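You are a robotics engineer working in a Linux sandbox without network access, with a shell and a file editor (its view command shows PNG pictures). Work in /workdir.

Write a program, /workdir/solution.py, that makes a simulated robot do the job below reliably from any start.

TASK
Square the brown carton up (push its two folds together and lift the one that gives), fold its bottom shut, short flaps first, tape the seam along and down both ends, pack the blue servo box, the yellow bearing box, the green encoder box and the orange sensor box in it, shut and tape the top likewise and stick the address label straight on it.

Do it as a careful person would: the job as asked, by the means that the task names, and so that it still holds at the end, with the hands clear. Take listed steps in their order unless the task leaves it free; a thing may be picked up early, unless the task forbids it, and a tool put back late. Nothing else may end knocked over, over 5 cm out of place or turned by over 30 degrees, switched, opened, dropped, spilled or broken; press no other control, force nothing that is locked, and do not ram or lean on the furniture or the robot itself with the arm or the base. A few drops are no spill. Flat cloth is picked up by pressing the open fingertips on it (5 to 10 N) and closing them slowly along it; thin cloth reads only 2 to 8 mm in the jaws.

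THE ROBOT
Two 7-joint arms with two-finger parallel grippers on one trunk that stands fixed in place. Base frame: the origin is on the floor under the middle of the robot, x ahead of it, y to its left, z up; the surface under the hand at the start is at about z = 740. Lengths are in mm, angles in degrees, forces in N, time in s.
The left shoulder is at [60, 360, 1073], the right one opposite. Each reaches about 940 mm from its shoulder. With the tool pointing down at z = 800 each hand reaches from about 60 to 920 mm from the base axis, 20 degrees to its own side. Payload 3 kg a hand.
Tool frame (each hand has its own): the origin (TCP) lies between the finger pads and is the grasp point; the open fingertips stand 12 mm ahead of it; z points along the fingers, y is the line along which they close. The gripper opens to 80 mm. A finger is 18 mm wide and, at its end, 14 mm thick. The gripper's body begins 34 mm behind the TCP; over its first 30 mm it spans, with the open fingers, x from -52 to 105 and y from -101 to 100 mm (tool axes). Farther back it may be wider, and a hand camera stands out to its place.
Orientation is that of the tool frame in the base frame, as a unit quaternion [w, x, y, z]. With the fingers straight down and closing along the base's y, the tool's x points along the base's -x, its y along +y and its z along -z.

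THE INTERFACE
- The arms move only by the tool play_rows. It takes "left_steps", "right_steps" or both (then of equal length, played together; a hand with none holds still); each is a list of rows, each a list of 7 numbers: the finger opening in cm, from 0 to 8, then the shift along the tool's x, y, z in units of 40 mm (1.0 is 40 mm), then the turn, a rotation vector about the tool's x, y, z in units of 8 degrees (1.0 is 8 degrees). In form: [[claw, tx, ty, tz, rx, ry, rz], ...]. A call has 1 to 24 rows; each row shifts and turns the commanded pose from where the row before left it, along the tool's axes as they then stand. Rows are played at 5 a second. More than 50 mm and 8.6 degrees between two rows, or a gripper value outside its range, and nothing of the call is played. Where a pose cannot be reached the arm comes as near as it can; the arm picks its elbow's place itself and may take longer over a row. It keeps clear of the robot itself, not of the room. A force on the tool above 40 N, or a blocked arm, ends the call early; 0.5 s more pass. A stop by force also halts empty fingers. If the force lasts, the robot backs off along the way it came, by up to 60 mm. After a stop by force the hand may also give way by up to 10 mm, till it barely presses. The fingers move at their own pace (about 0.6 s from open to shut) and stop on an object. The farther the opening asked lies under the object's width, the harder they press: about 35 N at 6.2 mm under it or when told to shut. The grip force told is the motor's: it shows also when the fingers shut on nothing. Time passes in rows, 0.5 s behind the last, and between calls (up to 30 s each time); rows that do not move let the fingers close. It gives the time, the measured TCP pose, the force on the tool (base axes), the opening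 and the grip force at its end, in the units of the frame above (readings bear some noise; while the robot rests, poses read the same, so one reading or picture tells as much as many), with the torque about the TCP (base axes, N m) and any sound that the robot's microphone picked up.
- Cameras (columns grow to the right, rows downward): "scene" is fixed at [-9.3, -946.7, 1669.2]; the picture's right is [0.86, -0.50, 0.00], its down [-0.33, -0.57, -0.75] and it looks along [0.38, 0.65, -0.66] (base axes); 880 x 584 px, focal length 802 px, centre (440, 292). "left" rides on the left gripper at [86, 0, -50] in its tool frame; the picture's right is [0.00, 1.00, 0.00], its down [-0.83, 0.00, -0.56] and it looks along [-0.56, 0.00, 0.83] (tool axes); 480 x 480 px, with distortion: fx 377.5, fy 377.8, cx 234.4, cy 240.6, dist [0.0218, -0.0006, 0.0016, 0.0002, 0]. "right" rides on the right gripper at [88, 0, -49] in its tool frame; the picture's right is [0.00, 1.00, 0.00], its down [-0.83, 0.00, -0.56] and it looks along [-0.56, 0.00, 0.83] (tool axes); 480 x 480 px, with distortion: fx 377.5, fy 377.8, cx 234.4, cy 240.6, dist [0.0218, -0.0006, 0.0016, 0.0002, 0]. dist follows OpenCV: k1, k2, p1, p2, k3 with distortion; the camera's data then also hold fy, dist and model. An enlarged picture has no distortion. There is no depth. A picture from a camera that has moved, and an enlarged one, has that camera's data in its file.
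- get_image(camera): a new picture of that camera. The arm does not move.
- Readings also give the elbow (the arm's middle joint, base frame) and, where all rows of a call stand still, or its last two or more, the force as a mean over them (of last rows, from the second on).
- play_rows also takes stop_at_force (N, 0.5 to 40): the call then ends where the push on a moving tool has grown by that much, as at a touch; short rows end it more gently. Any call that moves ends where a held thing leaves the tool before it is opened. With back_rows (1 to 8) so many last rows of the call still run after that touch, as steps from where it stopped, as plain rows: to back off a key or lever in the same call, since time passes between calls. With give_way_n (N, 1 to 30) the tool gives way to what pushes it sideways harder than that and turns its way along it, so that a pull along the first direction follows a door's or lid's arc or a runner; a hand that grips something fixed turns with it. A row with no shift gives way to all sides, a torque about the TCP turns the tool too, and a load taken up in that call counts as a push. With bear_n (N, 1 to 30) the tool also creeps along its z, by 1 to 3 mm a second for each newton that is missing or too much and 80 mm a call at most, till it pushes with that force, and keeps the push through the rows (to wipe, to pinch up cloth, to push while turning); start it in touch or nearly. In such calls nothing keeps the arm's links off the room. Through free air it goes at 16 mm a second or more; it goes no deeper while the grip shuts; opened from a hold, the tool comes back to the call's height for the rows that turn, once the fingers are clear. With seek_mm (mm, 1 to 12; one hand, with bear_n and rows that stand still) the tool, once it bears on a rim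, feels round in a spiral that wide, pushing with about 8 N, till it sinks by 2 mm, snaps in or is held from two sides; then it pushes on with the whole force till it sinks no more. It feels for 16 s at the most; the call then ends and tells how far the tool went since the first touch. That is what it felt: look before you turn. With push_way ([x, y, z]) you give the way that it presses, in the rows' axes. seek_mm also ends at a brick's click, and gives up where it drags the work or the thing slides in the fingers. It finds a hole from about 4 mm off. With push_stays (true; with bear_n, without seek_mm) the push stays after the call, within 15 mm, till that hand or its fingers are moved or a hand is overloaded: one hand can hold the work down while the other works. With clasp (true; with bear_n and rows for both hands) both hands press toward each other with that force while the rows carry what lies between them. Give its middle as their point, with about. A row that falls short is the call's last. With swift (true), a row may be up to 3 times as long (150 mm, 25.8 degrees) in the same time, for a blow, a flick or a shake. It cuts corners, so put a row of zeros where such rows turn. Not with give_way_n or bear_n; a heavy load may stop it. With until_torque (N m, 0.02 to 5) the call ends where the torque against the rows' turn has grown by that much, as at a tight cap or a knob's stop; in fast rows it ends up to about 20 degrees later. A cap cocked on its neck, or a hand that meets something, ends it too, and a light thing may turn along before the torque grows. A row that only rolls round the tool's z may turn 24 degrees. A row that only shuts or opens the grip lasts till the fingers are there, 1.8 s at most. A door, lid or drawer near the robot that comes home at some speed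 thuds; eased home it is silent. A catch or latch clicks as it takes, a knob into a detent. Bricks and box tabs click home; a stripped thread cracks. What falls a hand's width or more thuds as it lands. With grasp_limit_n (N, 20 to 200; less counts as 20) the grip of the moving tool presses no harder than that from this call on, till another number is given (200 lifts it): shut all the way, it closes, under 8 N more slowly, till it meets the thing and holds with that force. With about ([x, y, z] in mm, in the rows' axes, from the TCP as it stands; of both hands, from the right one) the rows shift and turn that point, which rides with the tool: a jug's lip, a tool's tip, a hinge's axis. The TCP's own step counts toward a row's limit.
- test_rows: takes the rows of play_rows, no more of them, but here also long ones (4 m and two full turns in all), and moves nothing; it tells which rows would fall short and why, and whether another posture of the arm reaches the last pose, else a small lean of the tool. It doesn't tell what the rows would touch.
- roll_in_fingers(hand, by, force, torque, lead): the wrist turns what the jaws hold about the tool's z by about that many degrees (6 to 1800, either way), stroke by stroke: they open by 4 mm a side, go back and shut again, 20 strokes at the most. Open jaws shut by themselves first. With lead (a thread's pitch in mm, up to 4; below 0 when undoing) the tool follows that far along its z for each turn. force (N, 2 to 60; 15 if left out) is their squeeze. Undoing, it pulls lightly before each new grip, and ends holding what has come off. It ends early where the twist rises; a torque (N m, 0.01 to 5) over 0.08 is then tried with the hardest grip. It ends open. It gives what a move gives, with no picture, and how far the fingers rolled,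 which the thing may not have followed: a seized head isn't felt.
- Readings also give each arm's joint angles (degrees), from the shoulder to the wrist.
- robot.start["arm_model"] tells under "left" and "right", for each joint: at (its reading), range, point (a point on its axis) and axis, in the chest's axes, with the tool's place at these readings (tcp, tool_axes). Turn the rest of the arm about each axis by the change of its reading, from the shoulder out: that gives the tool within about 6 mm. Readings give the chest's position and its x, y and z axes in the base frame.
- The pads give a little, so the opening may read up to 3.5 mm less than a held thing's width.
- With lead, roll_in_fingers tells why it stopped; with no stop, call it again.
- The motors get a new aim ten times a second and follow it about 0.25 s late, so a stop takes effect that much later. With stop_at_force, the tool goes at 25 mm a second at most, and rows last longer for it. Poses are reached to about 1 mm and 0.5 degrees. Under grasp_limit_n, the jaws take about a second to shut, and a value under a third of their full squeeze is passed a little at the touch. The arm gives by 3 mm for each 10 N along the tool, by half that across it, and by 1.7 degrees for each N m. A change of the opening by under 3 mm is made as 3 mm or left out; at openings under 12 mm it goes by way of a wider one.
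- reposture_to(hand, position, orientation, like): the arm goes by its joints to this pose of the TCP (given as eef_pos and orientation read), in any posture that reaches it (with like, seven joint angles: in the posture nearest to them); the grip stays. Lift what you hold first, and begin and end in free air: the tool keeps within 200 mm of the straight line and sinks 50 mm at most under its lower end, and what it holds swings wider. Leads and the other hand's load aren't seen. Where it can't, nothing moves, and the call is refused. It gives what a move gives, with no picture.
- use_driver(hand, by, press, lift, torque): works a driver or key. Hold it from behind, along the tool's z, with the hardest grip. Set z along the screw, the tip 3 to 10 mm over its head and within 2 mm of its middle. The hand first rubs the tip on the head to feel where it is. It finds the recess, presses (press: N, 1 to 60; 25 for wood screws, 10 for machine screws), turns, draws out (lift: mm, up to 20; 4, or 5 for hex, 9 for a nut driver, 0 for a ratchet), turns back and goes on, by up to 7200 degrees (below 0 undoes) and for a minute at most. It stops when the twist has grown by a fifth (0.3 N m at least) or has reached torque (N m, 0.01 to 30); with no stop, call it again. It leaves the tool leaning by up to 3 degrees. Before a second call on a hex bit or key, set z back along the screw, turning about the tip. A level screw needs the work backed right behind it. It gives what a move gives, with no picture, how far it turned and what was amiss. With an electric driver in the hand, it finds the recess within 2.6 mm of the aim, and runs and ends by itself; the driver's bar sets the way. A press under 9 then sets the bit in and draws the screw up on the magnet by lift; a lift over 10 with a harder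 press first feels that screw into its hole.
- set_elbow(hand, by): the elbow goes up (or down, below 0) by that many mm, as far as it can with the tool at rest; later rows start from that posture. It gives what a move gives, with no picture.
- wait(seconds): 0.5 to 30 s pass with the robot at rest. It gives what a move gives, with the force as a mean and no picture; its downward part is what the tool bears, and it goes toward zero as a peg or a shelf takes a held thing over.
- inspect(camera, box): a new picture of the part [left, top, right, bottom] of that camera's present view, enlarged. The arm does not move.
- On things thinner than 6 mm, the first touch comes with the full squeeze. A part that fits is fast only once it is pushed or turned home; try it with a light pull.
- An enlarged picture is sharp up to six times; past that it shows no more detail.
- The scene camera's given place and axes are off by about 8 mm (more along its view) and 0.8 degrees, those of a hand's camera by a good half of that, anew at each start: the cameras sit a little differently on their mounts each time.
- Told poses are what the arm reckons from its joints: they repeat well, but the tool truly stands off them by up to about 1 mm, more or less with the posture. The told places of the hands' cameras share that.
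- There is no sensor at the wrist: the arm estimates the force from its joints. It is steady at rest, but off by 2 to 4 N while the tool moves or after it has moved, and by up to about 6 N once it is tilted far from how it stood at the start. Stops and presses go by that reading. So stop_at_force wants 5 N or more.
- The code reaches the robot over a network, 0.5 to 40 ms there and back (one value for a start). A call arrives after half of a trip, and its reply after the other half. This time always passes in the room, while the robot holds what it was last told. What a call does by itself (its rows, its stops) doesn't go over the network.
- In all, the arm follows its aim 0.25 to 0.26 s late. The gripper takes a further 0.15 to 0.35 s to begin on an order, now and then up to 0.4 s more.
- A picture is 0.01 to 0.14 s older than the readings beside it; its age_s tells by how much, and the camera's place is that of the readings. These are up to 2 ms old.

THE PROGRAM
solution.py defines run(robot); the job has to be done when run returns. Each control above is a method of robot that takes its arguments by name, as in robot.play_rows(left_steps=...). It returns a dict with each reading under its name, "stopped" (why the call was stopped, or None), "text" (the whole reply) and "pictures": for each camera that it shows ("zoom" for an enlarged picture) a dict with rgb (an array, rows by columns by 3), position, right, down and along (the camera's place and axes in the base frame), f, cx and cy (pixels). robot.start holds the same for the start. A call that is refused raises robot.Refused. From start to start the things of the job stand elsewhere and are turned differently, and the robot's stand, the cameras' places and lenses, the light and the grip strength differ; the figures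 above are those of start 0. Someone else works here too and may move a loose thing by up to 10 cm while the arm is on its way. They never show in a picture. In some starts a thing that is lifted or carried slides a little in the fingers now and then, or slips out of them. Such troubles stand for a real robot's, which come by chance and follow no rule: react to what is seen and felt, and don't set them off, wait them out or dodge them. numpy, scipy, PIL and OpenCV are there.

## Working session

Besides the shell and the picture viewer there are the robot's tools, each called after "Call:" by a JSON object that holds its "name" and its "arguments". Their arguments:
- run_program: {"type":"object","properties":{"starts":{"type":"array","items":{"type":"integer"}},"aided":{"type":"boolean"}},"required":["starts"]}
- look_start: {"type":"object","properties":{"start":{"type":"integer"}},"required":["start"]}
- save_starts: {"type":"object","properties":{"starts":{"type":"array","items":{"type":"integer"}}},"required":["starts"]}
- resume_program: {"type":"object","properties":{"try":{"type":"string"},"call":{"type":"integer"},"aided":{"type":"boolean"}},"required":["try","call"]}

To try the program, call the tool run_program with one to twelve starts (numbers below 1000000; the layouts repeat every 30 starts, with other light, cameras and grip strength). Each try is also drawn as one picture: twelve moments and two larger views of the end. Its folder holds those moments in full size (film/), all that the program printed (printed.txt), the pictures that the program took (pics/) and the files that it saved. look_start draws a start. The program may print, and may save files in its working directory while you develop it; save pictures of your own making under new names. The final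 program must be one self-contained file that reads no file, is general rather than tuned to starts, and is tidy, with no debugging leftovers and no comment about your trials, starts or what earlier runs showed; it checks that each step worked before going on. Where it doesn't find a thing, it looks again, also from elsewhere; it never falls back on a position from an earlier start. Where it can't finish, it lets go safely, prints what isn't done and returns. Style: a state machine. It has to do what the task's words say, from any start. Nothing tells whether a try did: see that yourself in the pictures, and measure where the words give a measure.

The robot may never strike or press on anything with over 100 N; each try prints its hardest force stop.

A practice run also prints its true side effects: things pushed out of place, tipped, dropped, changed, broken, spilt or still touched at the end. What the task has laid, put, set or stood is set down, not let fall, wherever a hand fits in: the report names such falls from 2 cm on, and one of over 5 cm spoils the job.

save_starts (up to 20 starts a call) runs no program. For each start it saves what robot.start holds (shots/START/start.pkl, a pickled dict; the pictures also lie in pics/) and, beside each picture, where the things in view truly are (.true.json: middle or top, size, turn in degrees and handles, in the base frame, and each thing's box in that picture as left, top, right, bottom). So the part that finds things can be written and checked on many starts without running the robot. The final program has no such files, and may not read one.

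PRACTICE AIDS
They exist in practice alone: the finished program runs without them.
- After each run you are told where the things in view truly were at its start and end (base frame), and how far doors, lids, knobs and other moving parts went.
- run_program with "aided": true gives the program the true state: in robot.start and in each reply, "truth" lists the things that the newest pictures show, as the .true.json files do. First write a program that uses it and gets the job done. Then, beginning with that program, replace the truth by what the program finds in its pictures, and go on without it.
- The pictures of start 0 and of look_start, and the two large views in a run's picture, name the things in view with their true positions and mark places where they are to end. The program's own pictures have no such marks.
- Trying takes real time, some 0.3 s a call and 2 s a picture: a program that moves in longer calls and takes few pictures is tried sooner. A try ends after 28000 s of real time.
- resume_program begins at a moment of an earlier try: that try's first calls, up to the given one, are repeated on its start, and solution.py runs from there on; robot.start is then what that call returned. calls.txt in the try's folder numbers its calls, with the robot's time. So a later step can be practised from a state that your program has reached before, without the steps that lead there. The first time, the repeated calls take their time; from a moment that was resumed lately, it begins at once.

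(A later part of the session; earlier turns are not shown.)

```bash
cd /workdir && sed -n 400,800p src/job.py
```

```text
            out = way(carton.heading + 90) * SIGN[hand]
            point = carton.point(0, SIGN[hand] * (SIDE + radius * sind(angle) - gap * cosd(angle)),
                                 LONG_HINGE + radius * cosd(angle) + gap * sind(angle))
            return (*placed(point, tilted(out, -15), TIP_CAMERA_EDGE if angle < 50 else TIP_FAR_EDGE), 70)

        self.arms.both(pushing, [(140, 0, 16), (60, 0, 16)])
        self.arms.both(pushing, [(60, angle) for angle in (0, 15, 30, 45, 60, 75, 92)], step=10, rest=1)
        self.arms.wait(3)
        self.arms.both(pushing, [(60, 65), (60, 40), (70, 20, 10), (130, 0, 0)], step=15)
        self.carton = replace(carton, flaps=(0, 0, -52, -52))
        return "survey"

    # ------------------------------------------------------------ taping

    @staticmethod
    def at_gun(gun, pitch=0, lift=0):
        """The hand's pose on a gun that is tipped up on its nose by pitch."""
        nose, axes = gun.centre + gun.axes @ GUN_NOSE + Z * lift, gun.axes @ rot(Y, pitch)
        return nose + axes @ (GUN_GRIP[0] - GUN_NOSE), axes @ GUN_GRIP[1]

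    def see_gun(self, spot):
        """Looks at a spot with the hand turned both ways, which cancels what is left of the camera's error."""
        views = [self.look("right", spot - way(yaw) * 60 + Z * 370, spot, yaw) for yaw in (100, -80)]
        return find_gun(views) or (find_fallen_gun(views) if self.gun_away else None)

    def look_for_gun(self):
        """Names what the gun needs next. After slipping out of the fingers it may lie anywhere, on any side."""
        spots = (vec(435, -535, 770), vec(435, -430, 770), vec(520, -640, 770))
        gun = next(filter(None, map(self.see_gun, spots)), None)
        if gun and self.gun_away:
            gun = self.see_gun(at_height(gun.centre + gun.axes[:, 0] * 88, 770))
        if gun is None:
            raise Trouble("the tape gun is not to be seen")
        self.gun, up = gun, round(gun.axes[2, 2])
        if up > 0:
            return "drag_gun" if self.gun_away and not gun.near(self.gun_home.station, 45, 20) else "take_gun"
        return "flip_gun" if up < 0 and gun.near(GUN_STATION, 30, 15) else "drag_gun"

    def grip_gun(self, pose, width, like=None, limit=200):
        arms, (p, r) = self.arms, pose
        arms.settle("right", (p + Z * 220, r), like)
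        arms.go("right", (p + Z * 50, r), rest=1)
        self.look_closely(self.gun)
        arms.go("right", (p + Z * 40, r, width + 21))
        if arms.go("right", pose, step=5, stop_at_force=10):
            raise Trouble("something is in the way of the fingers")
        if abs(arms.grip("right", 0, limit) - width) > 3 + width / 20:
            raise Trouble("the fingers missed the gun")

    def take_gun(self):
        """Tips the gun up on its nose before lifting it: held flat, it would droop in the jaws."""
        gun = self.gun
        self.grip_gun(self.at_gun(gun), 21, [-45, 0, 35, 150, 60, 40, -70])
        self.holding, self.gun_away, self.gun_home = "gun", True, self.gun_home or gun
        self.arms.go("right", *[self.at_gun(gun, pitch) for pitch in range(5, 61, 5)], step=20)
        self.arms.go("right", self.at_gun(gun, 60, 200), step=20)
        return "return_gun" if self.carton.stance in self.taped else "tape"

    def return_gun(self):
        gun = self.gun_home
        self.arms.go("right", self.at_gun(gun, 60, 220), self.at_gun(gun, 60, 20), step=30)
        self.arms.go("right", self.at_gun(gun, 60, 1), step=8)
        self.arms.go("right", *[self.at_gun(gun, pitch, 1) for pitch in (*range(55, 0, -5), 2, 0)], step=20, rest=1)
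        self.arms.grip("right", 42)
        self.holding, self.gun_away = None, False
        self.arms.go("right", self.at_gun(gun, 10, 10), self.at_gun(gun, 30, 180))
        return "survey"

    def drag_gun(self):
        """Drags the gun home, or, if it has fallen over, to where there is room. From its edge it is leaned onto its plate."""
        arms, gun, up = self.arms, self.gun, round(self.gun.axes[2, 2])
        station = self.gun_home.station if up > 0 else GUN_STATION
        handle, plate, roll = (vec(52, 0, 0), 6, 21), (vec(60, 12, -27), 0, 55), (GUN_HUB * (1, 1, 0) - Z * 2, 44, 54)
        point, above, width = {1: handle, -1: plate, 0: roll}[up]

        def dragging(done):
            now = gun.toward(station, done)
            return now.centre + now.axes @ point + Z * above, down(now.heading)

        self.grip_gun(dragging(0), width)
        arms.go("right", *map(dragging, np.linspace(0, 1, 9)), step=12, turn=4, rest=1)
        if up == 0:
            (p, r), over = dragging(1), -gun.toward(station).axes[:, 2]
            edge = at_height(p + over * 25, TABLE + 1)
            leans = [rot(np.cross(Z, over), angle) for angle in range(9, 46, 9)]
            arms.go("right", *[(edge + lean @ (p - edge), lean @ r) for lean in leans], turn=4.5, rest=1)
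        arms.grip("right", 80)
        arms.shift("right", -70 * arms.aim["right"][1][:, 2], step=10)
        arms.rise("right", 980)
        return "look_for_gun"

    def flip_gun(self):
        """Lifts the upturned gun by its butt till it hangs from the fingers, and lays it down the other way round."""
        arms, gun, butt = self.arms, self.gun, vec(-45, 0, -3)
        laid = replace(gun, centre=at_height(gun.centre, TABLE + 29), axes=rot(Z, gun.heading))

        def raised(lying, pitch, lift):
            nose = lying.centre + lying.axes @ GUN_NOSE
            return nose + rot(way(lying.heading + 90), pitch) @ lying.axes @ (butt - GUN_NOSE) + Z * lift

        def hand(turn, tilt):
            return tilted(way(gun.heading + turn), tilt)

        self.grip_gun((raised(gun, 0, 0), hand(0, 5)), 21, limit=25)
        arms.go("right", *[(raised(gun, pitch, pitch / 3), hand(0, 5)) for pitch in range(10, 81, 10)], step=15)
        arms.go("right", *[(raised(laid, 80, 35), r) for r in (hand(-90, 5), hand(-180, 5), hand(-180, -48))], step=15, turn=6)
        arms.go("right", *[(raised(laid, pitch, 2), hand(-180, -0.6 * pitch)) for pitch in range(80, -1, -10)], step=12, rest=1)
        arms.grip("right", 44)
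        arms.rise("right", 980)
        return "look_for_gun"

    def tape(self):
        """Rolls the tape up the far end, along the seam and down the near end, while the left hand holds the flaps."""
        arms, carton, lid = self.arms, self.carton, self.carton.point(0, 0, LID)
        toward, left = -way(carton.heading), way(carton.heading + 90)

        def rolling(along, up, lean, aside=0):
            shaft = -Z * cosd(lean) - toward * sind(lean)
            axes = frame(-left, shaft)
            return lid + toward * along + Z * up - left * aside + axes @ (GUN_GRIP[0] - ROLLER), axes @ GUN_GRIP[1]

        def roll(*path, step=6):
            arms.go("right", *[rolling(*point) for point in path], step=step, turn=4, rest=1)

        clear = rolling(-140, 110, 10, 130)
        arms.go("right", clear)
        arms.settle("right", clear, [-35, 30, 36, 95, 57, 100, 55])
        hold, r = lid + toward * 92 + Z * 12, tilted(toward, -8)
        arms.settle("left", (hold + Z * 150 + left * 60, r), [55, 25, -15, 105, 10, 55, 80])
        arms.go("left", (hold + Z * 110, r, 56), (hold + Z * 65, r))
        arms.go("left", (hold - Z * 6, r), step=10, rest=2)
        arms.go("right", rolling(-140, 70, 10), rolling(-138, 20, 10))
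        roll((-132, -50, 10), step=15)
        roll((-114, -50, 10))
        roll((-110, -5, 10))
        roll((-113, 3, 12), (-113, 9, 17), (-111, 12.5, 21), (-106, 12, 23), (-104, 8.5, 23), (-95, 8, 23))
        arms.shift("left", Z * 30, step=10)
        hold, r = lid + left * 63, tilted(left, -32)
        arms.go("left", (hold + Z * 60 + left * 40, r, 40), placed(hold + Z * 15, r, TIP_CAMERA_EDGE))
        arms.go("left", placed(hold - Z * 8, r, TIP_CAMERA_EDGE), step=6, rest=2)
        roll((-70, 7.5, 25), (-25, 7, 32), step=8)
        arms.settle("right", arms.aim["right"], [-5, 0, -3, 138, 57, 105, 0])
        roll((0, 6.5, 35), (60, 6, 45), (106, 4, 56), step=8)
        roll((114, 5, 64), (120, 3, 72), (125, 0, 78), (131, -3, 82), (132, -10, 82))
        roll((126, -12, 82), (121, -13, 82), (119, -52, 80))
        roll((135, -50, 75))
        arms.shift("left", Z * 25, step=15)
        arms.go("left", (hold + Z * 150 + left * 60, tilted(left, 5)))
        roll((140, -45, 50), (150, -40, 35), (160, 0, 25), (160, 40, 20), (160, 80, 10))
        self.carton = replace(carton, flaps=TAPED_DOWN)
        return "return_gun"

    def check_tape(self):
        """The tape has to lie all along the seam and well down both ends."""
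        carton, seam, tails = self.carton, [], []
        for hand, end in SIGN.items():
            view = self.look(hand, carton.point(215 * end, 110 * end, 290), carton.point(90 * end, 0, 40))
            seam.append(taped_places(view, carton, [(ahead, LID) for ahead in range(-100, 101, 10)]))
            tails.append(taped_places(view, carton, [(end * (END + 3), LID - below) for below in range(12, 41, 4)]))
        if not (np.any(seam, axis=0).all() and np.all(tails)):
            print("check_tape: the tape falls short")
            return self.before_taping()
        self.taped.append(carton.stance)
        return "survey"

    # ------------------------------------------------------------ packing

    def see_boxes(self, spot):
        """Looks at a spot from three sides. Notes the boxes that lie in the carton, and gives the others."""
        self.arms.settle("left", PARK["left"])
        outlines = [Outlines(self.look("right", spot + offset, spot, 0))
                    for offset in (vec(-100, -35, 310), vec(0, -150, 310), vec(80, -65, 330))]
        seen = {name: find_box(outlines, name) for name in BOX_SIZES if name not in self.packed}
        self.packed.update({name: box for name, box in seen.items() if box and self.carton.holds(box)})
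        return {name: box for name, box in seen.items() if box and name not in self.packed}

    def count_boxes(self):
        if self.box:
            self.see_boxes(self.carton.centre)
        return "pick_box" if len(self.packed) < len(BOX_SIZES) else "survey"

    @staticmethod
    def at_box(box, side, lift=0):
        return at_height(box.centre, box.top - BOX_DEPTH + lift), tilted(way(side), BOX_TILT)

    def find_boxes(self):
        """The boxes that are still to be packed. Where they have strayed, they are looked at again from close by."""
        for spot in (vec(390, 135, 770), vec(400, -30, 770), vec(370, 280, 770), vec(540, 0, 770), vec(430, -420, 770)):
            boxes = self.see_boxes(spot)
            if boxes:
                middle = np.mean([box.centre for box in boxes.values()], axis=0)
                return boxes if np.linalg.norm(middle - spot) < 105 else self.see_boxes(middle) or boxes
        return {}

    def grips(self, boxes):
        """The ways to take one of the boxes, the best first: the box, the camera's side, the width in the jaws,
        and the room between the hand and the carton."""
        feeder = Solid(at_height(self.label.centre + self.label.axes[:, 0] * 34, TABLE), self.label.axes, vec(145, 120, 152), [])
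        carton = Solid(self.carton.centre, rot(Z, self.carton.heading), vec(228, 296, 256), [])
        shoulder = self.arms.chest + self.arms.model["left"]["point"][1]
        ranked = []
        for order, box in enumerate(boxes.values()):
            obstacles = [carton, feeder] + [other for other in boxes.values() if other is not box]
            for across, turn in itertools.product(np.argsort(abs(box.axes[2]))[:2], (90, -90)):
                side, width = wrap(heading_of(box.axes[:, across]) + turn + 90) - 90, box.size[across]
                p, r = self.at_box(box, side)
                hand, wrist = p + hand_outline(width + 22) @ r.T, p - 245 * r[:, 2]
                rooms = [obstacle.distance(hand).min() for obstacle in obstacles] + [math.dist(wrist[:2], shoulder[:2]) - 205]
                failed = sum(np.linalg.norm(centre - box.centre) < 10 and abs(side - old) < 30 for centre, old in self.blocked)
                if -200 < side < 20:
                    ranked.append(((failed, -min(*rooms, 3), order, abs(side)), (box, side, width, rooms[0])))
        return [grip for _, grip in sorted(ranked, key=lambda each: each[0])]

    def pick_box(self):
        arms, boxes = self.arms, self.find_boxes()
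        box, side, width, room = self.grips(boxes)[0] if boxes else (None, 0, 0, 0)
        if room <= 0 and not self.carton.near(SPARE_STATION, 30, 20):
            return "make_room"
        if box is None:
            raise Trouble("no further box is to be seen")
        self.blocked.append((box.centre, side))
        arms.settle("right", self.at_box(box, side, 200))
        arms.go("right", self.at_box(box, side, 60), rest=1)
        self.look_closely(box)
        arms.go("right", (*self.at_box(box, side, 35), width + 22))
        arms.go("right", self.at_box(box, side), step=4, stop_at_force=7)
        if arms.pose("right")[0][2] > box.top + 2:
            raise Trouble("something is in the way of the fingers")
        if abs(arms.grip("right", 0, limit=25) - width) > 5:
            raise Trouble("the fingers missed the box")
        self.blocked.pop()
        self.holding, self.box = "box", (box, side, width)
        arms.go("right", self.at_box(box, side, 60), step=15)
        arms.go("right", self.at_box(box, side, 210), step=30)
        return "stow_box"

    def set_box_down(self, pose):
        """Lowers the box till it is felt to stand, about at this pose of the hand, and lets go."""
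        arms, (p, r) = self.arms, pose
        if abs(arms.opening("right") - self.box[2]) > 5:
            raise Trouble("the box has slipped")
        if not arms.go("right", (p + Z * 14, r), step=10, stop_at_force=10):
            arms.go("right", (p - Z * 14, r), step=3, stop_at_force=7)
        if arms.pose("right")[0][2] > p[2] + 16:
            raise Trouble("something is in the way of the box")
        arms.grip("right", self.box[2] + 12)
        self.holding = None
        arms.go("right", (at_height(p, 990), r), step=15)

    def stow_box(self):
        """The hand is nearly as wide as the carton is long, so the boxes go into two stacks across its middle."""
        carton, (box, side, _) = self.carton, self.box

        def floor(column):
            spot = carton.point(0, 39 * column, 0)
            under = [each.top for each in self.packed.values() if each.distance(at_height(spot, each.centre[2])) < 22]
            return max(under, default=TABLE + 7.5)

        column = min((-1, 1), key=floor)
        start, spot = self.arms.aim["right"][0], carton.point(0, 39 * column, 0)
        swing = carton.heading - 180 - 90 * column - side
        self.arms.go("right", *[(at_height(start + (spot - start) * done, 990), tilted(way(side + swing * done), BOX_TILT))
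                                for done in np.linspace(0, 1, 7)], step=30)
        clear_of_flap = [25, -15, -5, 153, 52, 42, 69] if column > 0 else [-8, -9, 35, 143, -27, 65, -47]
        self.arms.settle("right", self.arms.aim["right"], clear_of_flap)
        height = 2 * (box.top - box.centre[2])
        self.set_box_down((at_height(spot, floor(column) + height - BOX_DEPTH), self.arms.aim["right"][1]))
        return "survey"

    def return_box(self):
        box, side, _ = self.box
        self.arms.settle("right", self.at_box(box, side, 230))
        self.set_box_down(self.at_box(box, side))
        return "survey"

    # ------------------------------------------------------------ the label

    @staticmethod
    def at_label(tip, ahead, pitch):
        """The pose whose fingertips are at tip, one over the other, pointing ahead and pitched down."""
        return placed(tip, frame(ahead * cosd(pitch) - Z * sind(pitch), np.cross(ahead, Z)), TIP)

    def take_label(self):
        """Pinches the end of the label that stands out over its feeder, and peels it off."""
        arms, spot = self.arms, self.label.centre
        arms.settle("left", PARK["left"])
        eyes = (vec(-40, -110, 300), vec(-100, -20, 265))
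        label = find_label([self.look("right", spot + eye, spot, 0) for eye in eyes], spot, 130)
        if label is None:
            raise Trouble("the label is not to be seen")
        ahead = way(label.heading)
        p, r = self.at_label(label.centre - ahead * 19 + Z * 6, ahead, 42)
        back = -r[:, 2]
        arms.go("right", (vec(450, -50, 1080), down(90)), (p + back * 60 + Z * 100, r, 40), (p + back * 40, r))
        arms.go("right", (p, r), step=10, rest=1)
        arms.grip("right", 0)
        self.holding = "label"
        arms.go("right", (p + back * 10 + Z * 15, r), (p + back * 25 + Z * 40, r), (p + back * 40 + Z * 60, r), step=5)
        arms.go("right", (at_height(p + back * 40, 1000), r))
        return "stick_label"

    def stick_label(self):
        """Lays the label lengthwise on a long flap, its free end first, and presses it on."""
        arms, carton = self.arms, self.carton

        def laying(behind, up):
            return self.at_label(carton.point(behind - 35, LABEL_SIDE, LID + up), -way(carton.heading), 70)

        arms.go("right", laying(10, 160))
        arms.settle("right", laying(10, 160))
        arms.go("right", laying(10, 75), step=20)
        path = ((13, 66), (26, 57), (36, 50), (44, 41), (49, 30), (52, 16))
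        arms.go("right", *[laying(*point) for point in path], step=5, rest=1)
        arms.grip("right", 14)
        self.holding = None
        arms.go("right", laying(60, 13), laying(72, 15), laying(72, 60), step=4)
        middle, r = carton.point(0, LABEL_SIDE, LID + 12), down(carton.heading - 90)
        for opening in (0, 26, 50):
            arms.go("right", (middle + Z * 12, r, opening), step=20, rest=3)
            arms.go("right", (middle - Z * 8, r), step=2, stop_at_force=8)
            arms.go("right", (middle + Z * 12, r), step=12)
        arms.shift("right", Z * 120)
        return "survey"

    def check_label(self):
        carton = self.carton
        spot = carton.point(0, LABEL_SIDE, LID)
        eyes = (vec(-80, -40, 300), vec(10, -130, 300))
        label = find_label([self.look("right", spot + eye, spot, 0) for eye in eyes], spot, 70)
        if label is None:
            return "take_label"
        askew = abs(wrap(label.heading - carton.heading, 180))
        print("The carton is packed, taped and labelled." if askew < 6 else f"Not done: the label is {askew:.0f} degrees askew.")
        return "done"


def run(robot):
    Job(robot).run()
```

```bash
cd /workdir && cat src/sight.py
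```

```text
# ---------------------------------------------------------------- cameras

COLOURS = {"red": (1, 10, 0.5), "orange": (20, 5, 0.68), "yellow": (42, 7, 0.68),    # hue, its spread, least saturation
           "green": (125, 25, 0.35), "blue": (219, 14, 0.5)}


class View:
    """A hand camera's picture, with the camera's place and colours put right."""

    def __init__(self, picture, mount=np.zeros(6), gains=np.ones(3)):
        self.picture, self.gains = picture, gains
        self.rgb = np.asarray(picture["rgb"], np.uint8)
        self.focal = vec(picture["f"], picture.get("fy", picture["f"]))
        self.middle = vec(picture["cx"], picture["cy"])
        self.dist = vec(*picture.get("dist", [0] * 5))
        self.place(mount)

    def place(self, mount):
        told = np.column_stack([self.picture[axis] for axis in ("right", "down", "along")])
        self.axes = told @ Rotation.from_rotvec(np.radians(mount[3:])).as_matrix()
        self.eye = vec(*self.picture["position"]) + told @ mount[:3]

    def project(self, points):
        q = (points - self.eye) @ self.axes
        xy = np.clip(q[..., :2] / np.maximum(q[..., 2:], 1), -2, 2)
        k1, k2, p1, p2, _ = self.dist
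        r2 = (xy * xy).sum(-1, keepdims=True)
        skew = 2 * (xy @ vec(p2, p1))[..., None]
        return (xy * (1 + r2 * (k1 + r2 * k2) + skew) + r2 * vec(p2, p1)) * self.focal + self.middle

    def bearings(self, pixels):
        """Unit rays through pixels, in the camera's axes."""
        matrix = np.array([[self.focal[0], 0, self.middle[0]], [0, self.focal[1], self.middle[1]], [0, 0, 1]])
        xy = cv2.undistortPoints(np.array(pixels, float).reshape(-1, 1, 2), matrix, self.dist).reshape(-1, 2)
        rays = np.column_stack([xy, np.ones(len(xy))])
        return rays / np.linalg.norm(rays, axis=1, keepdims=True)

    def on_level(self, pixels, z):
        rays = self.bearings(pixels) @ self.axes.T
        return self.eye + rays * (z - self.eye[2]) / np.minimum(rays[:, 2:], -1e-3)

    def clear(self, pixels):
        """Which pixels lie in the picture and off the open fingers."""
        u, v = pixels[..., 0], pixels[..., 1]
        return (u > 4) & (u < 475) & (v > 4) & (v < 475) & ((v < 335) | (abs(u - 237) < 105))

    def mask(self, colour):
        smooth = cv2.GaussianBlur((self.rgb * self.gains).astype(np.float32), (0, 0), 1)
        hue, saturation, value = cv2.split(cv2.cvtColor(smooth, cv2.COLOR_RGB2HSV))
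        if colour == "white":
            return (saturation < 0.22) & (value > 1.1 * np.median(value))
        middle, spread, least = COLOURS[colour]
        return (abs(wrap(hue - middle)) < spread) & (saturation > least) & (value > 40)

    def patches(self, colour):
        """The middle pixels of the largest patches of a colour."""
        mask = cv2.morphologyEx(self.mask(colour).astype(np.uint8), cv2.MORPH_CLOSE, np.ones((7, 7)))
        contours = sorted(cv2.findContours(mask, cv2.RETR_EXTERNAL, cv2.CHAIN_APPROX_SIMPLE)[0], key=cv2.contourArea)
        return [cv2.minAreaRect(c)[0] for c in contours[::-1][:6] if cv2.contourArea(c) > 120]


def colour_gains(views):
    """The gains that give the wood of the table its own colour in these views."""
    pixels = np.concatenate([view.rgb[::4, ::4].reshape(-1, 3) for view in views]) + 1.0
    tints = pixels / pixels[:, 1:2]
    wood = (tints[:, 0] > 1.02) & (abs(tints[:, 2] - 0.66) < 0.26) & (pixels[:, 1] > 50)
    return vec(1.24, 1, 0.66) / np.median(tints[wood], axis=0)


def mount_errors(views, level):
    """How each camera sits off its told place, from features that several views share.

    views: pairs of a hand and a View. level: the height of a printed face that they show.
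    Gives a shift and a turn in the camera's axes for each hand, and how many features agree on that face.
    """
    sift = cv2.SIFT_create(contrastThreshold=0.02, enable_precise_upscale=True)
    features = []
    for _, view in views:
        keys, marks = sift.detectAndCompute(cv2.cvtColor(view.rgb, cv2.COLOR_RGB2GRAY), None)
        pixels = np.array([key.pt for key in keys])
        keep = view.clear(pixels)
        features.append((view, view.bearings(pixels[keep]), marks[keep]))
    pairs = []
    for (a, rays_a, marks_a), (b, rays_b, marks_b) in itertools.combinations(features, 2):
        good = [m for m, second in cv2.BFMatcher().knnMatch(marks_a, marks_b, k=2) if m.distance < 0.75 * second.distance]
        pairs.append((a, b, rays_a[[m.queryIdx for m in good]], rays_b[[m.trainIdx for m in good]]))

    def crossings(mounts):
        """For each pair of rays: by how many pixels they miss each other, how far over the level, and at what angle."""
        for hand, view in views:
            view.place(mounts.reshape(2, 6)[HANDS.index(hand)])
        out = []
        for a, b, rays_a, rays_b in pairs:
            u, v, base = rays_a @ a.axes.T, rays_b @ b.axes.T, b.eye - a.eye
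            across, normal_u, normal_v = np.cross(u, v), np.cross(base, u), np.cross(base, v)
            miss = across @ base / np.sqrt((normal_u ** 2 + normal_v ** 2).sum(1)) * a.focal[0]
            sine = np.linalg.norm(across, axis=1) + 1e-9
            out.append([miss, a.eye[2] + u[:, 2] * (normal_v * across).sum(1) / sine ** 2 - level, sine])
        return np.concatenate(out, axis=1)

    def misfit(mounts):
        miss, over, sine = crossings(mounts)
        return np.r_[miss * weight / max(scale, 2), (over * sine * weight)[on_level] / 2, mounts / spread]

    spread = np.tile([3.5, 3.5, 6, 0.35, 0.35, 0.35], 2)
    mounts = np.zeros(12)
    for scale in (8, 3, 1, 0.6, 0.6, 0.6):
        miss, over, sine = crossings(mounts)
        weight = 1 / (1 + (miss / scale) ** 2)
        on_level = (abs(over) < 10) & (sine > 0.25) & (weight > 0.2) & (scale < 3)
        if on_level.any():
            on_level &= abs(over - np.median(over[on_level])) < 4
        mounts = least_squares(misfit, mounts).x
    return dict(zip(HANDS, mounts.reshape(2, 6))), int(on_level.sum())


# ---------------------------------------------------------------- the things

SHORT_HINGE, LONG_HINGE, LID = 47.5, 51.0, 53.0    # heights over the middle of the walls
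END, SIDE = 112.0, 82.0                            # from the middle to the short and the long walls
SURE, LIKELY = 0.5, 0.36                           # shares of a shape's edges that show in the pictures
BOX_SIZES = {"green": (62, 42, 34), "blue": (70, 45, 40), "orange": (48, 48, 36), "yellow": (52, 52, 28)}
GUN_HUB, ROLLER, GUN_NOSE = vec(124.5, 25.5, 24.5), vec(229.5, -34, 0), vec(240.5, -34, -26)
FEEDER_TOP = TABLE + 75.5
TAPED_DOWN = (90.0,) * 4


class Thing:
    """Has a centre and a heading, and can be moved over the table. A station is an x, a y and a heading."""

    @property
    def station(self):
        return (*self.centre[:2], self.heading)

    def near(self, station, distance, angle):
        return math.dist(self.centre[:2], station[:2]) < distance and abs(wrap(self.heading - station[2])) < angle

    def toward(self, station, done=1):
        return self.moved(*done * vec(*(station[:2] - self.centre[:2]), wrap(station[2] - self.heading)))


@dataclass
class Carton(Thing):
    """The carton as seen. stance is "lying" (flat too), "bottom up", "on end" or "upright".

    Lying, heading runs from its left fold to its right one and shear is its walls' angle.
    Standing, heading runs along the seam and flaps are the angles of the upper flaps, 0 when
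    straight and 90 when shut: the short ones ahead and behind, the long ones left and right.
    """
    stance: str
    x: float
    y: float
    heading: float
    shear: float = 90.0
    flaps: tuple = (0.0, 0.0, 0.0, 0.0)

    @property
    def centre(self):
        height = {"lying": 3 + 80 * sind(self.shear), "bottom up": 131, "on end": 114, "upright": 52.5}
        return vec(self.x, self.y, TABLE + height[self.stance])

    def point(self, ahead, left, up):
        return self.centre + way(self.heading) * ahead + way(self.heading + 90) * left + Z * up

    def holds(self, thing):
        """Whether a thing lies between the walls."""
        return all(abs((thing.centre - self.centre) @ rot(Z, self.heading)) < (END - 10, SIDE - 10, SHORT_HINGE))

    def moved(self, x, y, turn):
        return replace(self, x=self.x + x, y=self.y + y, heading=self.heading + turn)

    def with_flap(self, which, angle):
        return replace(self, flaps=(*self.flaps[:which], angle, *self.flaps[which + 1:]))

    def shape(self):
        """The outer faces of the walls and flaps, and their edges."""
        ahead, left = way(self.heading), way(self.heading + 90)
        length, width, tube, lower = {
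            "lying": (ahead, ahead * cosd(self.shear) + Z * sind(self.shear), left, 0),
            "on end": (Z, left, ahead, 90),
            "bottom up": (ahead, left, Z, 0),
            "upright": (ahead, left, Z, 90)}[self.stance]
        panels, edges = [], []
        for i, upper in enumerate(self.flaps):
            along, half, toward, hinge = (width, 80, length, SHORT_HINGE) if i < 2 else (length, 110, width, LONG_HINGE)
            toward = toward * (1, -1)[i % 2]
            out = unit(toward - along * (toward @ along))
            middle = self.centre + toward * (190 - half) + out * 2
            span = along * (half + 3.5 * sind(self.shear))
            corner = middle + out * 1.5 - span - tube * hinge
            panels.append((corner, 2 * span, 2 * hinge * tube))
            if i >= 2:
                edges += [(p, p + 2 * hinge * tube) for p in (corner, corner + 2 * span)]
            for end, angle in ((tube, upper), (-tube, lower)):
                flap = (end * cosd(angle) - out * sind(angle)) * 80.5
                root = middle + end * hinge + (out * cosd(angle) + end * sind(angle)) * 1.5
                a, b = root - along * (half - 1), root + along * (half - 1)
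                panels.append((a, b - a, flap))
                edges += [(a, a + flap), (b, b + flap)]
                edges += [(a, b)] * int(abs(angle) > 25) + [(a + flap, b + flap)] * int(i < 2 or angle < 90)
        return panels, edges


@dataclass
class Solid(Thing):
    """A rigid thing: a block of this size, with further edges (marks) given in its own axes."""
    centre: np.ndarray
    axes: np.ndarray
    size: np.ndarray
    marks: list

    @property
    def heading(self):
        return heading_of(self.axes[:, 0])

    @property
    def top(self):
        return self.centre[2] + abs(self.axes[2]) @ self.size / 2

    def moved(self, x, y, turn):
        return replace(self, centre=self.centre + vec(x, y, 0), axes=rot(Z, turn) @ self.axes)

    def shape(self):
        sides = (self.axes * self.size).T
        corner = self.centre - sides.sum(0) / 2
        panels, edges = [], [self.centre + mark @ self.axes.T for mark in self.marks]
        for a, b, c in (np.roll(sides, i, axis=0) for i in range(3)):
            panels += [(corner, a, b), (corner + c, a, b)]
            edges += [(p, p + c) for p in (corner, corner + a, corner + b, corner + a + b)]
        return panels, edges

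    def distance(self, points):
        """How far points are from the block; below 0 inside it."""
        beyond = abs((points - self.centre) @ self.axes) - self.size / 2
        return np.linalg.norm(np.maximum(beyond, 0), axis=-1) + np.minimum(beyond.max(-1), 0)


def loop(points):
    points = np.array(points, float)
    return list(np.stack([points, np.roll(points, 1, axis=0)], axis=1))


def circle(x, y, z, radius):
    return loop([vec(x, y, z) + way(angle) * radius for angle in range(0, 360, 20)])


def rectangle(x, y, z):
    return loop([(x, y, z), (x, -y, z), (-x, -y, z), (-x, y, z)])


def box_model(name):
    size = vec(*BOX_SIZES[name])
    return Solid(np.zeros(3), np.eye(3), size, rectangle(*size * vec(0.405, 0.325, 0.5)))


def gun_model():
    """The handle, with the rings of the roll and the roller. x runs toward the roller, z is up as it lies."""
    rings = circle(*GUN_HUB, 37) + circle(*GUN_HUB, 54.5) + circle(*ROLLER[:2], 25, 12.5)
    return Solid(np.zeros(3), np.eye(3), vec(128, 21, 26), rings + rectangle(60, 6.5, 14))


# ---------------------------------------------------------------- fitting outlines

class Outlines:
    """For each pixel of a view and each of 12 directions, how far off the nearest edge of that direction is."""

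    def __init__(self, view):
        self.view = view
        light = cv2.GaussianBlur(np.log(view.rgb.astype(np.float32) + 30), (0, 0), 0.9)
        tint = light - light.mean(2, keepdims=True)
        layers = np.dstack([light.mean(2), 1.5 * cv2.GaussianBlur(tint, (0, 0), 0.8)])
        dx, dy = (cv2.Sobel(layers, cv2.CV_32F, *order) / 8 for order in ((1, 0), (0, 1)))
        across = np.arctan2(2 * (dx * dy).sum(2), (dx * dx - dy * dy).sum(2)) / 2
        strength = np.sqrt((dx * dx + dy * dy).sum(2))
        slopes = [np.clip(strength * f(across) * 20000, -2e4, 2e4).astype(np.int16) for f in (np.cos, np.sin)]
        edges = cv2.Canny(*slopes, 300, 560, L2gradient=True) > 0
        self.distance = np.array([cv2.distanceTransform(
            (~edges | (abs(wrap(np.degrees(across) + 90 - 15 * k, 180)) > 17)).astype(np.uint8), cv2.DIST_L2, 5)
            for k in range(12)])

    def gaps(self, points, tangents):
        """How many pixels off the picture shows edges like those at these points, and which points are in sight."""
        pixels = self.view.project(points)
        run = self.view.project(points + tangents) - pixels
        k = np.rint(np.degrees(np.arctan2(run[..., 1], run[..., 0])) / 15).astype(int) % 12
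        u, v = np.moveaxis(np.clip(pixels, 0, 478), -1, 0)
        i, j = v.astype(int), u.astype(int)
        upper, lower = (self.distance[k, row, j] * (j + 1 - u) + self.distance[k, row, j + 1] * (u - j) for row in (i, i + 1))
        return upper * (i + 1 - v) + lower * (v - i), self.view.clear(pixels)

    def support(self, points, tangents, blur):
        """From 0 to 1, how well the picture shows edges at these points. Points out of sight get 0.3."""
        gaps, in_sight = self.gaps(points, tangents)
        return np.where(in_sight, 1 / (1 + (gaps / blur) ** 2), 0.3)


def seen_edges(shape, eye, spacing):
    """Points on those edges of a shape that none of its panels hides from the eye, and their directions.

    shape: the panels, each as a corner and two sides, and the edges, each as its two ends.
    """
    panels, edges = (np.array(part) for part in shape)
    points, tangents = [], []
    for a, b in edges:
        count = max(1, round(np.linalg.norm(b - a) / spacing))
        points.append(a + (b - a) * (np.arange(count)[:, None] + 0.5) / count)
        tangents.append(np.tile(unit(b - a), (count, 1)))
    points, tangents = np.concatenate(points), np.concatenate(tangents)
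    into = np.linalg.inv(np.stack([panels[:, 1], panels[:, 2], np.cross(panels[:, 1], panels[:, 2])], axis=2))
    start = np.einsum("pij,npj->npi", into, points[:, None] - panels[:, 0])
    rays = (eye - points) / np.linalg.norm(eye - points, axis=1, keepdims=True)
    rays = np.einsum("pij,nj->npi", into, rays)
    reach = -start[..., 2] / (rays[..., 2] + 1e-15)
    hit = start[..., :2] + rays[..., :2] * reach[..., None]
    hidden = ((reach > 1) & (abs(hit - 0.5) < 0.5).all(2)).any(1)
    return points[~hidden], tangents[~hidden]


def evidence(outlines, shape):
    """How much speaks for a shape, in mm of edge, and the share of its edges in sight that show."""
    gaps = [each.gaps(*seen_edges(shape, each.view.eye, 4)) for each in outlines]
    support = np.concatenate([1 / (1 + (gap[in_sight] / 1.5) ** 2) for gap, in_sight in gaps])
    return 4 * (support - 0.3).sum(), support.sum() / max(len(support), 30)


def best_moves(outlines, shape, middle, step, reach, swing, count=1):
    """Tries a shape at a grid of level shifts and of turns about its middle. Gives the best, as (x, y, turn)."""
    size = np.linalg.norm(np.array(shape[1]) - middle, axis=2).max()
    shifts = np.arange(-(reach // step), reach // step + 1) * step
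    turns = np.linspace(-swing, swing, 2 * math.ceil(math.radians(swing) * size * 0.6 / step) + 1)
    grid = np.stack(np.meshgrid(shifts, shifts, [0], indexing="ij"), axis=-1)
    score = np.zeros((len(turns), len(shifts), len(shifts)))
    for each in outlines:
        points, tangents = seen_edges(shape, each.view.eye, min(4 + 2.5 * step, size / 5))
        blur = max(1.5, 0.7 * step * each.view.focal[0] / np.linalg.norm(middle - each.view.eye))
        for i, turn in enumerate(turns):
            r = rot(Z, turn)
            score[i] += each.support(middle + (points - middle) @ r.T + grid, tangents @ r.T, blur).sum(-1)
    peaks = np.argwhere(score == maximum_filter(score, 3))
    peaks = sorted(peaks, key=lambda at: -score[tuple(at)])[:count]
    return [(shifts[j], shifts[k], turns[i]) for i, j, k in peaks]


def fitted(outlines, thing, steps):
    """The thing, moved by ever finer steps till its edges lie best on those of the pictures."""
    for step in steps:
        swing = math.degrees(4 * step / np.linalg.norm(np.array(thing.shape()[1]) - thing.centre, axis=2).max())
        thing = thing.moved(*best_moves(outlines, thing.shape(), thing.centre, step, 3 * step, swing)[0])
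    return thing


def find_carton(views, guesses):
    """The carton that explains the pictures best. The first guess is tried near where it stands; failing that,
    all are searched for. Flaps that are guessed to be taped down are taken to be so."""
    outlines = [Outlines(view) for view in views]

    def worth(carton):
        return evidence(outlines, carton.shape())[0]

    def searched(guess, *grid):
        moves = best_moves(outlines, guess.shape(), guess.centre, *grid, count=3)
        return [fitted(outlines, guess.moved(*move), (3, 1.5)) for move in moves]

    def refined(carton):
        expected = carton.flaps
        for steps in ((3, 1.5), (1, 0.4)):
            carton = fitted(outlines, carton, steps)
            if carton.stance == "lying" and carton.shear > 3:
                carton = max((replace(carton, shear=max(2, carton.shear + d)) for d in range(-8, 9)), key=worth)
            elif carton.stance in ("bottom up", "upright") and expected != TAPED_DOWN:
                for i in (2, 3, 0, 1):
                    angles = range(-14, 91, 2) if i < 2 else [*range(-70, 63, 2), 90]
                    angles = angles if steps[0] > 1 else np.arange(-3, 4) + min(carton.flaps[i], 87)
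                    carton = max((carton.with_flap(i, angle) for angle in angles if i < 2 or not 62 < angle < 90),
                                 key=lambda c: worth(c) - min(abs(c.flaps[i] - expected[i]), 50))
        return carton

    found = [refined(guesses[0]), refined(max(searched(guesses[0], 3, 24, 6), key=worth))]
    if evidence(outlines, max(found, key=worth).shape())[1] < SURE:
        rough = [carton for guess in guesses for carton in searched(guess, 8, 128, 36)]
        found += map(refined, sorted(rough, key=worth)[-3:])
    best = max(found, key=worth)
    return best if evidence(outlines, best.shape())[1] > (SURE + LIKELY) / 2 else None


def snugged(outlines, solid):
    """The solid, shifted and turned in all directions till its edges lie best on those of the pictures."""
    def changed(by):
        return replace(solid, centre=solid.centre + by[:3], axes=Rotation.from_rotvec(by[3:] / 40).as_matrix() @ solid.axes)

    def misses(by):
        now = changed(by - 50)
        gaps = [each.gaps(now.centre + points @ now.axes.T, tangents @ now.axes.T)[0]
                for each, (points, tangents) in zip(outlines, edges)]
        return np.concatenate(gaps + [0.1 * (by - 50)])

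    for scale in (3, 1.5, 0.8):
        edges = []
        for each in outlines:
            points, tangents = seen_edges(solid.shape(), each.view.eye, 4)
            keep = each.view.clear(each.view.project(points))
            edges.append(((points[keep] - solid.centre) @ solid.axes, tangents[keep] @ solid.axes))
        fit = least_squares(misses, np.full(6, 50.0), loss="cauchy", f_scale=scale, diff_step=0.006, max_nfev=25)
        solid = changed(fit.x - 50)
    return solid


def best_solid(outlines, seeds, swing, reach=15, least=SURE, free=False):
    """Searches round each seed. Gives the best fit if enough of it shows; free lets it rise and tip too."""
    found = [fitted(outlines, seed.moved(*move), (1.2, 0.4)) for seed in seeds
             for move in best_moves(outlines, seed.shape(), seed.centre, 3, reach, swing, count=2)]
    found = [snugged(outlines, solid) for solid in found] if free else found
    best = max(found, key=lambda solid: evidence(outlines, solid.shape())[0], default=None)
    return best if best and evidence(outlines, best.shape())[1] > least else None


def find_gun(views):
    """The gun as it lies on the table, from its red handle and hub."""
    seeds, level = [], TABLE + 29
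    for view in views:
        for hub, handle in itertools.permutations(view.patches("red")[:3], 2):
            hub, handle = view.on_level([hub], level + GUN_HUB[2])[0], view.on_level([handle], level + 14)[0]
            if abs(np.linalg.norm(hub - handle) - np.linalg.norm(GUN_HUB)) < 35:
                axes = rot(Z, heading_of(hub - handle) - heading_of(GUN_HUB))
                seeds.append(replace(gun_model(), centre=hub - axes @ GUN_HUB, axes=axes))
    outlines = [Outlines(view) for view in views]
    gun = best_solid(outlines, seeds, 8)
    return gun and replace(gun, centre=np.mean([fitted([each], gun, (1.2, 0.4)).centre for each in outlines], axis=0))


def find_fallen_gun(views):
    """The gun upside down or on one of its edges, from its handle, its side plate and the rims of its roll."""
    plate = loop([(x, y, -29) for x, y in ((50, 39), (155, 38), (233, -34), (226, -44), (186, -31), (50, -15))])
    rims = circle(*GUN_HUB[:2], -25, 54.5) + circle(*GUN_HUB[:2], 25, 54.5)
    outlines, seeds = [Outlines(view) for view in views], []
    for roll, pitch, height in ((180, -4, 21), (-90, -21, 32), (90, 7, 18)):
        axes = rot(Y, pitch) @ rot(X, roll)
        marks = plate + [edge for edge in rims if (axes @ (edge[0] - GUN_HUB * (1, 1, 0)))[2] > 0]
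        for view in views:
            for pixel in view.patches("red")[:2]:
                seed = replace(gun_model(), centre=view.on_level([pixel], TABLE + height + 12)[0] - Z * 12, axes=axes, marks=marks)
                seeds.append(seed.moved(*best_moves(outlines, seed.shape(), seed.centre, 6, 24, 180)[0]))
    seeds.sort(key=lambda seed: evidence(outlines, seed.shape())[0])
    return best_solid(outlines, seeds[-4:], 5, 9, least=LIKELY, free=True)


def find_label(views, spot, reach):
    """The address label, lying flat at the height of a spot and within reach of it."""
    middles = []
    for view in views:
        for pixel in view.patches("white"):
            middle = view.on_level([pixel], spot[2])[0]
            if np.linalg.norm(middle - spot) < reach and all(np.linalg.norm(middle - m) > 8 for m in middles):
                middles.append(middle)
    seeds = [Solid(middle, np.eye(3), vec(75, 50, 0.1), []) for middle in middles]
    label = best_solid([Outlines(view) for view in views], seeds, 90)
    return label and replace(label, axes=rot(Z, wrap(label.heading, 180)))


def find_box(outlines, name):
    """A box that two of the views show, on whichever face it lies."""
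    rays = [(each.view.eye, each.view.axes @ bearing) for each in outlines
            for middle in each.view.patches(name)[:2] for bearing in each.view.bearings([middle])]
    tops = []
    for (a, u), (b, v) in itertools.combinations(rays, 2):
        (s, t), *_ = np.linalg.lstsq(np.column_stack([u, -v]), b - a, rcond=None)
        top = (a + u * s + b + v * t) / 2
        if np.linalg.norm(a + u * s - top) < 8 and abs(top[2] - TABLE - 60) < 55:
            tops.append(top)
    if not tops:
        return None
    top = min(tops, key=lambda p: sum(min(np.linalg.norm(p - q), 30) for q in tops))
    seeds = []
    for axes in (np.eye(3), rot(X, 90), rot(Y, 90)):
        box = replace(box_model(name), axes=axes)
        seeds += [replace(box, centre=at_height(top, max(top[2] + more - box.top, TABLE + box.top))) for more in (0, 8)]
    return best_solid(outlines, seeds, 90, free=True)


def taped_places(view, carton, places):
    """Which places of the seam, each given as (ahead, up), are redder in the view than the card beside them."""
    points = np.array([[carton.point(ahead, left, up) for left in (-44, -38, -12, -4, 4, 12, 38, 44)] for ahead, up in places])
    light = np.log(cv2.GaussianBlur(view.rgb.astype(np.float32), (0, 0), 1.2) + 8)
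    redness = cv2.remap(light[..., 0] - light[..., 1], view.project(points).astype(np.float32), None, cv2.INTER_LINEAR)
    return redness[:, 2:6].mean(1) - redness[:, [0, 1, 6, 7]].mean(1) > 0.07
```

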